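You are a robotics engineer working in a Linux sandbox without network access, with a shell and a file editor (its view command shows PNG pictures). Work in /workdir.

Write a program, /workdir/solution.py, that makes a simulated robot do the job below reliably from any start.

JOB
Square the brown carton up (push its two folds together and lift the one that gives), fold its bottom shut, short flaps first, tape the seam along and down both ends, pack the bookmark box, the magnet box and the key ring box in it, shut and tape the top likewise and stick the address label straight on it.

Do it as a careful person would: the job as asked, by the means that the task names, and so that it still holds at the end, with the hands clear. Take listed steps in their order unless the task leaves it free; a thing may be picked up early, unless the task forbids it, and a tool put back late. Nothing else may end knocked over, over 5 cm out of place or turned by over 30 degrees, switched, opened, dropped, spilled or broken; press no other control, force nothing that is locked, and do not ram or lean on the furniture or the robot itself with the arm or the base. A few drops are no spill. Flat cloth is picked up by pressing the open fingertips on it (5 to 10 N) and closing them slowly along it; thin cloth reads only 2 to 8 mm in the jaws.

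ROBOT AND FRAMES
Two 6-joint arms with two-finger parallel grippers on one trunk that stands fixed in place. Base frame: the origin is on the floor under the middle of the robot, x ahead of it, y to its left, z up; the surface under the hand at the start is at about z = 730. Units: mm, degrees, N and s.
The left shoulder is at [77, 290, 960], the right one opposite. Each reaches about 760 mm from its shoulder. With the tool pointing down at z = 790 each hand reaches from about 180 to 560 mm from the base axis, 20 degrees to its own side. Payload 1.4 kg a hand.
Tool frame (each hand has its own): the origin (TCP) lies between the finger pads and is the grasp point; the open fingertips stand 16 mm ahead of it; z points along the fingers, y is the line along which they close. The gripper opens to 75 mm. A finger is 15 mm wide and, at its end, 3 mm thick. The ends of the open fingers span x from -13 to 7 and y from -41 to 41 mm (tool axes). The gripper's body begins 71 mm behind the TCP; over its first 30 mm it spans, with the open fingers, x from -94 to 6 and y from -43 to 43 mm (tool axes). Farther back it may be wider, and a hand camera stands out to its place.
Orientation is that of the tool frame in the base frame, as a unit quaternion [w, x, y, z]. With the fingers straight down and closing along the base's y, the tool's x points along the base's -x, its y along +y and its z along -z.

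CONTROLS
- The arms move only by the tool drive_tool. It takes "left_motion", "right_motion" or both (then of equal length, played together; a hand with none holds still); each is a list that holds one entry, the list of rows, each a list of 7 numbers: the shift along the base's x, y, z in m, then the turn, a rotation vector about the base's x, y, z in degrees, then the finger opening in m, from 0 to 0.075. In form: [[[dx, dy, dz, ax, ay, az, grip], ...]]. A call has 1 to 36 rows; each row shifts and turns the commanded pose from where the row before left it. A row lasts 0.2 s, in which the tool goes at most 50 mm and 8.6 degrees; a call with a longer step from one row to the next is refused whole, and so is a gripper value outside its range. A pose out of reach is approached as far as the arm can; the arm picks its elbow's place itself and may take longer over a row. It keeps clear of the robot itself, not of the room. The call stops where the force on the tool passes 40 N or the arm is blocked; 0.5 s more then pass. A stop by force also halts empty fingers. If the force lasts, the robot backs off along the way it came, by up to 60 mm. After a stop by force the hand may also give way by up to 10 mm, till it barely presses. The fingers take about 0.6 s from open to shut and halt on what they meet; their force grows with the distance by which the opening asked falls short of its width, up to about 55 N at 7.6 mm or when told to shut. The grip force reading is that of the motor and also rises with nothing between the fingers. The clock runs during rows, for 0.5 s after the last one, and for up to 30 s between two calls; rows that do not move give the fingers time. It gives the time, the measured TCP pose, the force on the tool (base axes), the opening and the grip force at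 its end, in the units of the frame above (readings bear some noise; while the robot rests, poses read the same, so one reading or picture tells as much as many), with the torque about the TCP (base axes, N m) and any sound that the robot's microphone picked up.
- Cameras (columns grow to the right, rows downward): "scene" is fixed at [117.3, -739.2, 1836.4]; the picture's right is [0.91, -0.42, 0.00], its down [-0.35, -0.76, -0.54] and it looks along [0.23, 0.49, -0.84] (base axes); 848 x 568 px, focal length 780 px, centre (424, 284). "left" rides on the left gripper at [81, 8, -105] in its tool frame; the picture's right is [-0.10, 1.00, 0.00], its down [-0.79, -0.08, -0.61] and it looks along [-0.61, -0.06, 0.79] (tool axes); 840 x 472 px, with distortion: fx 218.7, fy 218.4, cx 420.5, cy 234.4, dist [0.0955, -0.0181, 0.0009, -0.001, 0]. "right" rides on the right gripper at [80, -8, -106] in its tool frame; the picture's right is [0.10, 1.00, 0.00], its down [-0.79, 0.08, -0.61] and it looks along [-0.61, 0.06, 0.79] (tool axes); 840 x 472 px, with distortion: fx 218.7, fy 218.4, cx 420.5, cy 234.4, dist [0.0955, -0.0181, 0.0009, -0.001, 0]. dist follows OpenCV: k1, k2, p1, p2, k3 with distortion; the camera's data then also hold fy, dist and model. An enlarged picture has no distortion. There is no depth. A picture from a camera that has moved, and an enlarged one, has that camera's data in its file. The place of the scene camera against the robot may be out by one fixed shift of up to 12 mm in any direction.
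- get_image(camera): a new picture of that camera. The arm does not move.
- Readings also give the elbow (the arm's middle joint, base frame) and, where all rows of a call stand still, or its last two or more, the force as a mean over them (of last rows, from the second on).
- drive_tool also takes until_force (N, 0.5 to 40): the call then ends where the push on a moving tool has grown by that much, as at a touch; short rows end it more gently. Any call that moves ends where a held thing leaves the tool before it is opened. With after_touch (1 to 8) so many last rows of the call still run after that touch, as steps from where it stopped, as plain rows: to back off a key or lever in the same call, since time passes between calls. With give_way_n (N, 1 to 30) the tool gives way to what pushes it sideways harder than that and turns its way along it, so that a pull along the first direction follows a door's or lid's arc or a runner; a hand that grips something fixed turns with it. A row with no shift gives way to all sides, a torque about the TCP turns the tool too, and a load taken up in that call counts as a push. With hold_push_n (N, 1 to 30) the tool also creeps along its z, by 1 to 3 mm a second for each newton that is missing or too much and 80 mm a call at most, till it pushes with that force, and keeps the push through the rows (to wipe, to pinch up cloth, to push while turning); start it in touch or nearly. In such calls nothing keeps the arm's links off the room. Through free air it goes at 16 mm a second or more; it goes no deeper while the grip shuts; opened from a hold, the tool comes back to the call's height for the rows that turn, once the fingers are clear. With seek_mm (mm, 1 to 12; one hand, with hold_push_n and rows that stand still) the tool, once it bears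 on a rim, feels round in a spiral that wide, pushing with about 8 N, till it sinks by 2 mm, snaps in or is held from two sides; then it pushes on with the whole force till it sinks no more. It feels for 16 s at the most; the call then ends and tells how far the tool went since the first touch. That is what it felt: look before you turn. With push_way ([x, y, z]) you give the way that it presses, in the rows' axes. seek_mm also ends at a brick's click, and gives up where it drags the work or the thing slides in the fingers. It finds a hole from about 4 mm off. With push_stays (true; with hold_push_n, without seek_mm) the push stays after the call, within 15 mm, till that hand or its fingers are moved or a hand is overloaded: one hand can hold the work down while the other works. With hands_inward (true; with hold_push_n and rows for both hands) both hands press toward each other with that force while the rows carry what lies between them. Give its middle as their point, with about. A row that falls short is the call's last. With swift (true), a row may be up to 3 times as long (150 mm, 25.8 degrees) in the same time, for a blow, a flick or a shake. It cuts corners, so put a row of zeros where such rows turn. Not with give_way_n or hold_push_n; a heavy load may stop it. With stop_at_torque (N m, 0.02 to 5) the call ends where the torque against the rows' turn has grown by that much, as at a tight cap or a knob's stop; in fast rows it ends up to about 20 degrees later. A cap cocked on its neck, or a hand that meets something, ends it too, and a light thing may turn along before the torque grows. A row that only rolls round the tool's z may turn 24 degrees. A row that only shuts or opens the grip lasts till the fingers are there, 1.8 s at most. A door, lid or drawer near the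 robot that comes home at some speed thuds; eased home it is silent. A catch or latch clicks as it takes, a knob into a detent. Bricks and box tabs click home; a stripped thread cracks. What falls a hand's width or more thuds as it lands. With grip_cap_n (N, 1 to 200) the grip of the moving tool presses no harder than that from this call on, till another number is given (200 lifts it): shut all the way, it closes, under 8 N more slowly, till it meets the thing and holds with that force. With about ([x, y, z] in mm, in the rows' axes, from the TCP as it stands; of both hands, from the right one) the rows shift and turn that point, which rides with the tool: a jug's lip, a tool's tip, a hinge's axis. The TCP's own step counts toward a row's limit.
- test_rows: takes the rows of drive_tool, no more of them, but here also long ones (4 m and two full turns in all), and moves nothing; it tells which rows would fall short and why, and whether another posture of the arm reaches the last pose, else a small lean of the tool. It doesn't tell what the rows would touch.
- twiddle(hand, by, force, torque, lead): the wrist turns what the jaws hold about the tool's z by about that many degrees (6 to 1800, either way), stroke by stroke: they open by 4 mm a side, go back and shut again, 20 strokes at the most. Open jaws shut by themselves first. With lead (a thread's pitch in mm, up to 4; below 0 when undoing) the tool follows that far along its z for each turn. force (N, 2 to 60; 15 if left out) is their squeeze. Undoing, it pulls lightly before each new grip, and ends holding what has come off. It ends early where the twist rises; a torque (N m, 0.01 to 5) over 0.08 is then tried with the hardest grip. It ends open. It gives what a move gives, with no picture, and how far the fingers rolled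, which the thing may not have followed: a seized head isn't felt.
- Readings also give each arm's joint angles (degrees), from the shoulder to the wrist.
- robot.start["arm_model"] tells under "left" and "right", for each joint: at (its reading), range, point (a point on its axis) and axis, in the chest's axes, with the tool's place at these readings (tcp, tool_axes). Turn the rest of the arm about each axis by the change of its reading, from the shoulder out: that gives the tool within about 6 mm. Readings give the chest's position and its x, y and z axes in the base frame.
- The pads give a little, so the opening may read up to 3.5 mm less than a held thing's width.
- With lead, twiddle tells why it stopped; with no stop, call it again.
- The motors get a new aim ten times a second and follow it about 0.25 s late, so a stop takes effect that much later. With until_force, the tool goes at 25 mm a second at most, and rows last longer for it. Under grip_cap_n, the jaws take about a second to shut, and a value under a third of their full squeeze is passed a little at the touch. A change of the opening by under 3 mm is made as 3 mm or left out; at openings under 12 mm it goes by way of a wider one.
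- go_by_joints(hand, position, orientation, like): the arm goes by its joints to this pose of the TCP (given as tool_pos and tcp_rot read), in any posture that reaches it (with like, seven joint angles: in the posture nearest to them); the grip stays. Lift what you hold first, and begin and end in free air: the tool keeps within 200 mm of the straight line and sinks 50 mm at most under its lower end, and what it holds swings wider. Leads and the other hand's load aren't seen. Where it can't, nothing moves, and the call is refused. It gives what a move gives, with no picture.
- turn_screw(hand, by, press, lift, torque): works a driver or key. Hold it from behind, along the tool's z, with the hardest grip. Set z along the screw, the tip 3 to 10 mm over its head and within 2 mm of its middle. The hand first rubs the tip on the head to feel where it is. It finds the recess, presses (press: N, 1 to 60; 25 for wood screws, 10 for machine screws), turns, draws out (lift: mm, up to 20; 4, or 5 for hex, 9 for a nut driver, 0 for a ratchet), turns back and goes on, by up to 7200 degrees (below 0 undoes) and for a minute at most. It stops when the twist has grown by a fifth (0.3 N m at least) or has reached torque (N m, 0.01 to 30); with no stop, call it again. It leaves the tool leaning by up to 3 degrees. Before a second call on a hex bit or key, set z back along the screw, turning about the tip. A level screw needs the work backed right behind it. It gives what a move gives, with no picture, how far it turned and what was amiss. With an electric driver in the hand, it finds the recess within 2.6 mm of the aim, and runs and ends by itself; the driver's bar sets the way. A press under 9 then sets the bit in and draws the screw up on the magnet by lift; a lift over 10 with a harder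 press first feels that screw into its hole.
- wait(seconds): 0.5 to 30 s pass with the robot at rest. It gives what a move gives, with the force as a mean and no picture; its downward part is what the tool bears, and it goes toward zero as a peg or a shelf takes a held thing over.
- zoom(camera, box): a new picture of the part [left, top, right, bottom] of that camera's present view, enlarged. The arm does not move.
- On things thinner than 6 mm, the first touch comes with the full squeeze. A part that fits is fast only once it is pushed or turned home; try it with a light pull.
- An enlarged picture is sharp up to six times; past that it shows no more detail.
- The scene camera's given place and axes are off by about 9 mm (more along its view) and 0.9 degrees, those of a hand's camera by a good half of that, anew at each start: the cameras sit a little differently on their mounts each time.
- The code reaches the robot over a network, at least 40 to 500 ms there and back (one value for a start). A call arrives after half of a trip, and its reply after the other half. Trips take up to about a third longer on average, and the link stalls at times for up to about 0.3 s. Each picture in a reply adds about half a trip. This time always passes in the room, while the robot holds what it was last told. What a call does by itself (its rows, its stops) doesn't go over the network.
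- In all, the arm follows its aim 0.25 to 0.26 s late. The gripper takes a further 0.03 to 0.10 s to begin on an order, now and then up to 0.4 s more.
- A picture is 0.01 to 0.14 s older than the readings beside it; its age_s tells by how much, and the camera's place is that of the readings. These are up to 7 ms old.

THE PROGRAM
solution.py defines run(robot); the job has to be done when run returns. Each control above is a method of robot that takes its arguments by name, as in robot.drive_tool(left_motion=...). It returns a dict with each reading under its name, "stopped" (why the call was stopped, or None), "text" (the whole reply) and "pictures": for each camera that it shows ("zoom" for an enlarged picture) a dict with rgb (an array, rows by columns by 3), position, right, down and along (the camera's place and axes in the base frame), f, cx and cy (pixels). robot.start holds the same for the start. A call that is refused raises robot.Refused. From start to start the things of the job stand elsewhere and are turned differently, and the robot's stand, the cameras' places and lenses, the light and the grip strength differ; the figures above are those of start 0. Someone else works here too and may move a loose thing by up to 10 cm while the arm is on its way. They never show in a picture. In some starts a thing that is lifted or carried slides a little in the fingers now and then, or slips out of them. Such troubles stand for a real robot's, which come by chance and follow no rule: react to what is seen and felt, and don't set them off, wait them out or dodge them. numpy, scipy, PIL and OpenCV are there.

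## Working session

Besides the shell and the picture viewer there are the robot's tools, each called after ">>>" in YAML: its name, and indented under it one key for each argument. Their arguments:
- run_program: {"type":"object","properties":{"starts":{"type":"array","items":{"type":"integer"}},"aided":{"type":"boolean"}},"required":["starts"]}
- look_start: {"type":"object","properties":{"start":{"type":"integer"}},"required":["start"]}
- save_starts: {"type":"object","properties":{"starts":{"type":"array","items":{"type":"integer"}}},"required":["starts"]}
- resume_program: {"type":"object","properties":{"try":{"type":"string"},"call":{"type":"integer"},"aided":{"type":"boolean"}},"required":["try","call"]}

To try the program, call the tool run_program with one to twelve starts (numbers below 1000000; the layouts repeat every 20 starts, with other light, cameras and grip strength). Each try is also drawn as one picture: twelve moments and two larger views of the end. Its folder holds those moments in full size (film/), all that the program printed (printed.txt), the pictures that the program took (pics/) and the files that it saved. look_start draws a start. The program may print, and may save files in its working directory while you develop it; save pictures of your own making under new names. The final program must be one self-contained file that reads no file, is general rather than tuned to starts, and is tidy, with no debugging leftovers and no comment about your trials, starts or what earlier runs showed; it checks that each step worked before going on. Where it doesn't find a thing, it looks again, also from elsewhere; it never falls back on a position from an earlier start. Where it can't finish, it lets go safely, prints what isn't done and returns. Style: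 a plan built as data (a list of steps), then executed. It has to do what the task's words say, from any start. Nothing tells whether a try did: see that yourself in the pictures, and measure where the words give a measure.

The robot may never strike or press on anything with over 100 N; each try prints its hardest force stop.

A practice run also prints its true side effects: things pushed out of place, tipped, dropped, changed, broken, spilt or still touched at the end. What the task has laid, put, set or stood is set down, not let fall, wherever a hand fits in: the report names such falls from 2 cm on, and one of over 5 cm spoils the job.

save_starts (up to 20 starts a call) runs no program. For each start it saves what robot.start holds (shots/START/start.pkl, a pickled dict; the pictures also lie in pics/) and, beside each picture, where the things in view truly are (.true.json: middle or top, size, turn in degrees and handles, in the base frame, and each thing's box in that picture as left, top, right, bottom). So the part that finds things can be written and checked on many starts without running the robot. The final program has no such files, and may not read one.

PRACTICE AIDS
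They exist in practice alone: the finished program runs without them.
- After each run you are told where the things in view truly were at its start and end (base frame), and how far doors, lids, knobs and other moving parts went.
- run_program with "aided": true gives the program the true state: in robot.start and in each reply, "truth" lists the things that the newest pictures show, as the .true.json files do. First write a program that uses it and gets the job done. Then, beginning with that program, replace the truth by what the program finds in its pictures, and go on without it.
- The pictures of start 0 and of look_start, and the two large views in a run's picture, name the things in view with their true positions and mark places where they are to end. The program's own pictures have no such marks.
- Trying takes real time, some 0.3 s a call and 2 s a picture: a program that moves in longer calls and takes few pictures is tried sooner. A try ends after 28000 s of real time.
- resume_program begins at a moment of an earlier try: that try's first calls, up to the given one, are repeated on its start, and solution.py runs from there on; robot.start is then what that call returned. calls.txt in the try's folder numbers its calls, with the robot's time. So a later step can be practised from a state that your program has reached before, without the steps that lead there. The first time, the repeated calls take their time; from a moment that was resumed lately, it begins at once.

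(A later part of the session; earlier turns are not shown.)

View /workdir/runs/077_start3/film.png

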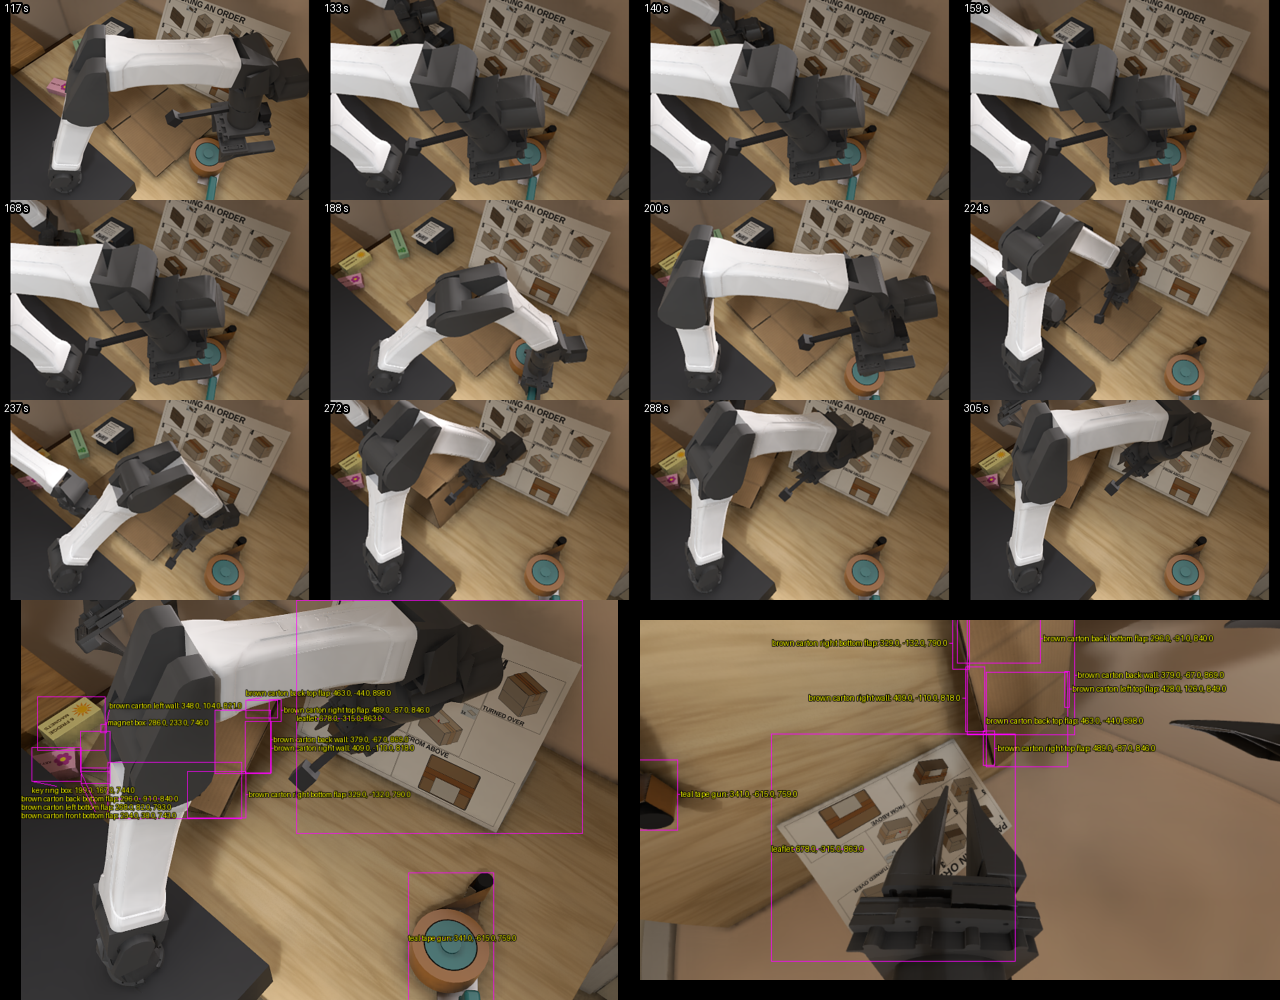

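```bash
cd /workdir/dev; cat > /tmp/e1.py <<'E'
import sys; sys.path.insert(0,'/workdir/dev')
from ed import sub
s=open('/workdir/fin/h_open.py').read()
a=s.index('def fold_push('); b=s.index('def opening_ease(')
s=s[:a]+'''def fold_push(carton, tilt, shear, shift=(0, 0, 0), press=0.0):
    """The right fold between the fingertips: the upper one lies on top, the lower one pushes."""
    c, s = cos_sin(max(shear, 50))
    place = vec(0, -382 + 20 + 16.7 * c / s, 6) + swung(shear) + shift
    turn = rz(carton.yaw)
    return tip_at(carton.left_fold() + turn @ place, turn @ rx(40) @ leaning(0, tilt), 26.0, TIP + (0, 13, 0)).pushing(-press * UP)


def push_moments(carton, tilt):
    return [{RIGHT: fold_push(carton, tilt, shear, shift)} for shear, shift in ((10, (0, -16, 5)), (122, (0, 0, 0)), (OPEN_SHEAR, (0, -30, 60)))]


'''+s[b:]
a=s.index('def push_folds('); b=s.index('def square_up(')
s=s[:a]+'''def push_folds(job):
    """Pushes the two folds together, lifting the right one, and bends the carton past square."""
    rig = job.rig
    stop_tilt, tilt = (best_tilt(job, partial(moments, job.carton))[0] for moments in (stop_moments, push_moments))
    job.approach(CARTON, {LEFT: fold_stop(job.carton, stop_tilt).up(70),
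                          RIGHT: fold_push(job.carton, tilt, job.carton.shear, (0, -16, 60))}, ["shear"])
    carton = job.carton
    fold = partial(fold_push, carton, tilt)
    rig.move({LEFT: fold_stop(carton, stop_tilt).up(15), RIGHT: fold(carton.shear, (0, -16, 14))})
    rig.settle(*HANDS)
    stop = rig.feel_down(LEFT, 30)
    rig.move({LEFT: stop.pushing(-3 * UP), RIGHT: fold(carton.shear, (0, -16, 2))}, speed=5)
    for shear in np.linspace(carton.shear, 88, 7):
        rig.move({RIGHT: fold(shear, (0, np.interp(shear, (10, 30, 88), (12, 14, 5)), 2))}, speed=8, loose=True)
    unloaded = rig[RIGHT].read("contact_force")[2]
    rig.move({RIGHT: fold(88, (0, 5, 0), 11)}, speed=5, loose=True)
    if rig[RIGHT].read("contact_force")[2] > unloaded + 5:
        rig.move({LEFT: stop.moved((0, 12, 5))}, speed=4)
        rig.move({LEFT: stop.moved((0, 25, 15))}, {LEFT: stop.moved((0, 25, 100))}, {LEFT: stop.moved((-20, 120, 170))})
        for shear, press in ((100, 10), (111, 8), (122, 6), (105, 8), (88, 9), (75, 8)):
            rig.move({RIGHT: fold(shear, (0, 5, 0), press)}, speed=8, loose=True)
    rig.move({RIGHT: fold(OPEN_SHEAR, (0, 0, 0), 4)}, {RIGHT: fold(OPEN_SHEAR - 10, (0, -10, 15))}, speed=8, loose=True)
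    rig.move({RIGHT: fold(OPEN_SHEAR, (0, -30, 60)), LEFT: rig[LEFT].aim.up(40)}, loose=True)
    job.carton = carton.sheared(OPEN_SHEAR)


'''+s[b:]
open('/workdir/fin/h_open.py','w').write(s)
sub('g','''    rig.move({hand: aim.up(14)}, speed=12)
    rig.settle(hand)
    rig.move({hand: aim.up(-1)}, speed=4)
''','''    rig.move({hand: aim.up(14)}, speed=12)
    arm.correct(0.85, UP)
    rig.move({hand: aim.up(6)}, speed=4)
    rig.move({hand: aim}, speed=3, grip_cap_n=14)
''')
sub('/workdir/dev/hook.py',''' g{r[h + "_finger_gap"]:.0f}'.replace''',''' g{r[h + "_finger_gap"]:.0f}{lag(h)}'.replace''')
sub('/workdir/dev/hook.py','''            log(f'#{s.n}',''','''            def lag(h):
                if norm(r[h + '_contact_force']) < 7: return ''
                return ' d' + str(np.round(RIG[0][h].sent[0] + 1000 * np.sum(k[h + '_motion'][0], 0)[:3] - r[h + '_tool_pos']).astype(int).tolist())
            log(f'#{s.n}',''')
E
python3 /tmp/e1.py; ./bld from=077_start3:3 tries=1
```

```text
resume 077_start3 119
```

>>> resume_program:
  try: "077_start3"
  call: 119
  aided: true

```text
start 3: the program ran to its end; ended at 290 s after 51 calls; force stops 0; side effects: none; picture: runs/078_start3/film.png
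truly, at the start (base frame, mm): brown carton middle [402.0, -186.0, 732.0], turned -97.0 degrees; bookmark box middle [434.0, 128.0, 742.0], turned 64.0 degrees; brown carton inside top [358.0, -180.0, 813.0], turned -97.0 degrees; magnet box middle [391.0, -8.0, 746.0], turned 178.0 degrees; key ring box middle [268.0, 52.0, 744.0], turned 111.0 degrees; address label middle [547.0, 83.0, 805.0], turned -87.0 degrees; brown carton front bottom flap middle [312.0, -175.0, 732.0], turned to 0.0 degrees (shut 90.0, open 0.0); brown carton left bottom flap middle [319.0, -145.0, 738.0], turned to 0.0 degrees (shut 90.0, open 0.0); brown carton left wall middle [406.0, -156.0, 738.0], turned to 2.0 degrees (shut 90.0, open 0.0); brown carton back bottom flap middle [292.0, -333.0, 741.0], turned to 0.0 degrees (shut 90.0, open 0.0); brown carton back wall middle [383.0, -345.0, 741.0], turned to 178.0 degrees (shut 90.0, open 0.0); brown carton right bottom flap middle [292.0, -364.0, 735.0], turned to -0.0 degrees (shut 90.0, open 0.0); brown carton right wall middle [379.0, -375.0, 735.0], turned to 2.0 degrees (shut 90.0, open 0.0); brown carton left top flap middle [493.0, -167.0, 738.0], turned to 0.0 degrees (shut 90.0, open 0.0); brown carton front top flap middle [493.0, -197.0, 732.0], turned to 0.0 degrees (shut 90.0, open 0.0); brown carton back top flap middle [474.0, -356.0, 741.0], turned to 0.0 degrees (shut 90.0, open 0.0)
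truly, at the end (base frame, mm): brown carton middle [413.0, -135.0, 732.0], turned -92.0 degrees; bookmark box middle [466.0, 186.0, 742.0], turned 64.0 degrees; brown carton inside top [369.0, -133.0, 814.0], turned -92.0 degrees; magnet box middle [400.0, 10.0, 746.0], turned 179.0 degrees; key ring box middle [212.0, 156.0, 744.0], turned 150.0 degrees; address label middle [547.0, 83.0, 805.0], turned -87.0 degrees; brown carton back wall middle [407.0, -294.0, 747.0], turned to 175.8 degrees (shut 90.0, open 0.0); brown carton right wall middle [406.0, -325.0, 738.0], turned to 4.2 degrees (shut 90.0, open 0.0); brown carton back bottom flap middle [316.0, -291.0, 747.0], turned to 0.7 degrees (shut 90.0, open 0.0); brown carton right bottom flap middle [319.0, -322.0, 737.0], turned to -0.2 degrees (shut 90.0, open 0.0); brown carton back top flap middle [499.0, -298.0, 747.0], turned to 0.0 degrees (shut 90.0, open 0.0); brown carton right top flap middle [494.0, -328.0, 738.0], turned to -0.0 degrees (shut 90.0, open 0.0); teal tape gun middle [336.0, -615.0, 759.0], turned 36.0 degrees; leaflet middle [678.0, -315.0, 863.0], turned -83.0 degrees; brown carton front bottom flap middle [322.0, -132.0, 732.0], turned to 0.0 degrees (shut 90.0, open 0.0); brown carton left wall middle [415.0, -105.0, 741.0], turned to 4.2 degrees (shut 90.0, open 0.0)
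truly, parts that move: brown carton front bottom flap turns from 90 (shut) to 0 (open) degrees: 0 at the start, -0.3 to 0.1 on the way, 0 at the end; brown carton left bottom flap turns from 90 (shut) to 0 (open) degrees: 0 at the start, 0 to 0.1 on the way, 0.1 at the end; brown carton left wall turns from 90 (shut) to 0 (open) degrees: 2 at the start, 2 to 32.6 on the way, 4.2 at the end; brown carton back bottom flap turns from 90 (shut) to 0 (open) degrees: 0 at the start, 0 to 4.5 on the way, 0.7 at the end; brown carton back wall turns from 90 (shut) to 0 (open) degrees: 178 at the start, 147.4 to 178 on the way, 175.8 at the end; brown carton right bottom flap turns from 90 (shut) to 0 (open) degrees: -0 at the start, -2.2 to -0 on the way, -0.2 at the end; brown carton right wall turns from 90 (shut) to 0 (open) degrees: 2 at the start, 2 to 32.6 on the way, 4.2 at the end; brown carton left top flap turns from 90 (shut) to 0 (open) degrees: 0 at the start, 0 to 0 on the way, 0 at the end
Trying to square the carton up: left hand out of reach, approached as far as the arm can: row 20 (row 20: the arm is stretched.
Not done: square the carton up; stand it bottom up; set it square; fold the bottom's short flaps.
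```

```bash
cd /workdir; ls fin dev; wc -l fin/*.py; cd dev; ./G 078_start3 | tail -60
```

```text
dev:
G
L
Z
a1.py
a2.py
a3.py
an.py
ba.py
ba2.py
ba3.py
ba4.py
bld
c1.py
c10.py
c11.py
c2.py
c3.py
c4.py
c5.py
c6.py
c7.py
c8.py
c9.py
cam.py
dry
dry2
dry3.py
ed.py
g1.py
g10.py
g11.py
g12.py
g13.py
g14.py
g15.py
g16.py
g2.py
g3.py
g4.py
g5.py
g6.py
g7.py
g8.py
g9.py
h1.py
hdr.py
hook.py
k1.py
k10.py
k11.py
k12.py
k13.py
k14.py
k2.py
k3.py
k4.py
k5.py
k6.py
k7.py
k8.py
k9.py
kin.py
lay.py
lib.py
mk
mont.py
off.py
p1.py
s1.py
t1.py
t10.py
t11.py
t12.py
t13.py
t14.py
t15.py
t16.py
t17.py
t18.py
t19.py
t2.py
t20.py
t21.py
t22.py
t23.py
t24.py
t25.py
t26.py
t27.py
t28.py
t29.py
t3.py
t30.py
t31.py
t32.py
t33.py
t34.py
t4.py
t5.py
t6.py
t7.py
t8.py
t9.py
u.py
why.py

fin:
a_geometry.py
b_rig.py
c_sight.py
d_things.py
e_find.py
f_job.py
g_clear.py
h_open.py
i_fold.py
z_plan.py
   234 fin/a_geometry.py
   408 fin/b_rig.py
   254 fin/c_sight.py
   290 fin/d_things.py
   224 fin/e_find.py
   190 fin/f_job.py
   199 fin/g_clear.py
   289 fin/h_open.py
    86 fin/i_fold.py
    57 fin/z_plan.py
  2231 total
#13 approach:1540/t L[265,-141,790] F[-1,3,0] g0 
#14 approach:1540/t L[268,-143,790] F[0,2,1] g0 
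#15 approach:1540/t R[356,-412,790] F[-1,1,0] g0 
  see carton p6 m0.80/2912 [411,-209,737] y-0 err[8,-1,1]~2 sh3 fl[0,0,0,0] 
#18 prise:1959/m L[268,-143,745] F[0,2,0] g0 R[353,-412,745] F[-1,-1,1] g0 
#19 prise:1960/s R[354,-410,745] F[0,-1,1] g0 
#20 prise:1961/f R[354,-410,730] F[1,-1,2] g0  >> stopped in row 6 (right hand): the force on the tool changed by as much as was asked
#21 prise:1962/m R[355,-410,731] F[2,-1,1] g0 
#22 prise:1963/f L[269,-144,730] F[-1,2,2] g0  >> stopped in row 7 (left hand): the force on the tool changed by as much as was asked
#23 prise:1964/m L[289,-143,738] F[0,3,0] g0 c[408,-209,736] w2 b:0,0,0,0 t:0,0,0,0
#24 prise:1965/m L[284,-141,728] F[-3,-1,21] g0 d[-14,0,-22] 
#25 prise:1967/m R[355,-405,730] F[1,-7,7] g0 d[-1,14,2] 
#26 prise:1968/m R[354,-372,816] F[0,-4,-4] g0 c[408,-195,778] w33 b:0,-2,0,4 t:0,0,0,0
#27 prise:1969/m R[352,-422,789] F[1,0,-1] g0 c[408,-207,746] w9 b:0,0,0,1 t:0,0,0,0
#28 prise:1971/m L[269,-144,788] F[0,-1,-1] g0 
#29 approach:1540/t L[405,-7,797] F[1,-1,-1] g0 
#30 approach:1540/t L[403,-8,800] F[2,-1,-1] g0 
#31 approach:1540/t R[409,-391,814] F[-1,1,1] g26 
  see carton p8 m0.82/2096 [414,-209,747] y-2 err[6,-2,2]~2 sh10 fl[0,0,0,0] 
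#34 push_folds:1983/m L[416,-25,761] F[-2,2,9] g0 d[-6,13,-16] R[407,-394,769] F[1,0,0] g26 c[410,-215,744] w7 b:0,0,0,1 t:0,0,0,0
#35 push_folds:1984/s L[417,-26,759] F[-1,0,14] g0 d[-12,27,-26] R[409,-393,769] F[-1,1,0] g26 c[410,-216,744] w7 b:0,0,0,1 t:0,0,0,0
#36 push_folds:1984/s L[416,-25,757] F[-3,1,18] g0 d[-18,40,-33] 
#37 push_folds:1985/f L[417,-36,758] F[0,0,-2] g0 c[410,-218,744] w7 b:0,0,0,1 t:0,0,0,0 >> stopped in row 4 (left hand): the force on the tool changed by as much as was asked
#38 push_folds:1986/m L[420,-52,758] F[0,1,0] g0 R[409,-393,759] F[1,1,0] g26 c[410,-218,742] w6 b:0,0,0,1 t:0,0,0,0
#39 push_folds:1988/m R[408,-367,756] F[1,0,-1] g26 c[410,-215,740] w4 b:0,0,0,1 t:0,0,0,0
#40 push_folds:1988/m R[410,-354,789] F[1,-1,-1] g26 
#41 push_folds:1988/m R[410,-337,820] F[1,0,-1] g26 
#42 push_folds:1988/m R[411,-315,847] F[1,-1,0] g26 
#43 push_folds:1988/m R[412,-291,868] F[1,-1,0] g26 
#44 push_folds:1988/m R[411,-262,882] F[2,-1,0] g26 
#45 push_folds:1988/m R[412,-232,889] F[0,0,0] g26 
#46 push_folds:1990/m R[409,-249,868] F[-1,-1,0] g26 
#47 push_folds:1996/m R[411,-328,868] F[-1,-1,0] g26 
#48 push_folds:1997/m L[427,-58,803] F[-1,-1,-2] g0 R[410,-329,925] F[-1,0,0] g26 
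#49 view_from:1489/t L[468,-179,1048] F[0,-1,0] g75  >> left hand out of reach, approached as far as the arm can: row 20 (row 20: the arm is stretched
PRINT Trying to square the carton up: left hand out of reach, approached as far as the arm can: row 20 (row 20: the arm is stretched.
#50 back_off:2203/m L[449,-147,1093] F[-1,2,1] g75 
#51 back_off:2203/m R[400,-359,983] F[-1,1,-1] g26 
== 3 FAILED call 170 cpu 7
PRINT Not done: square the carton up; stand it bottom up; set it square; fold the bottom's short flaps.
```

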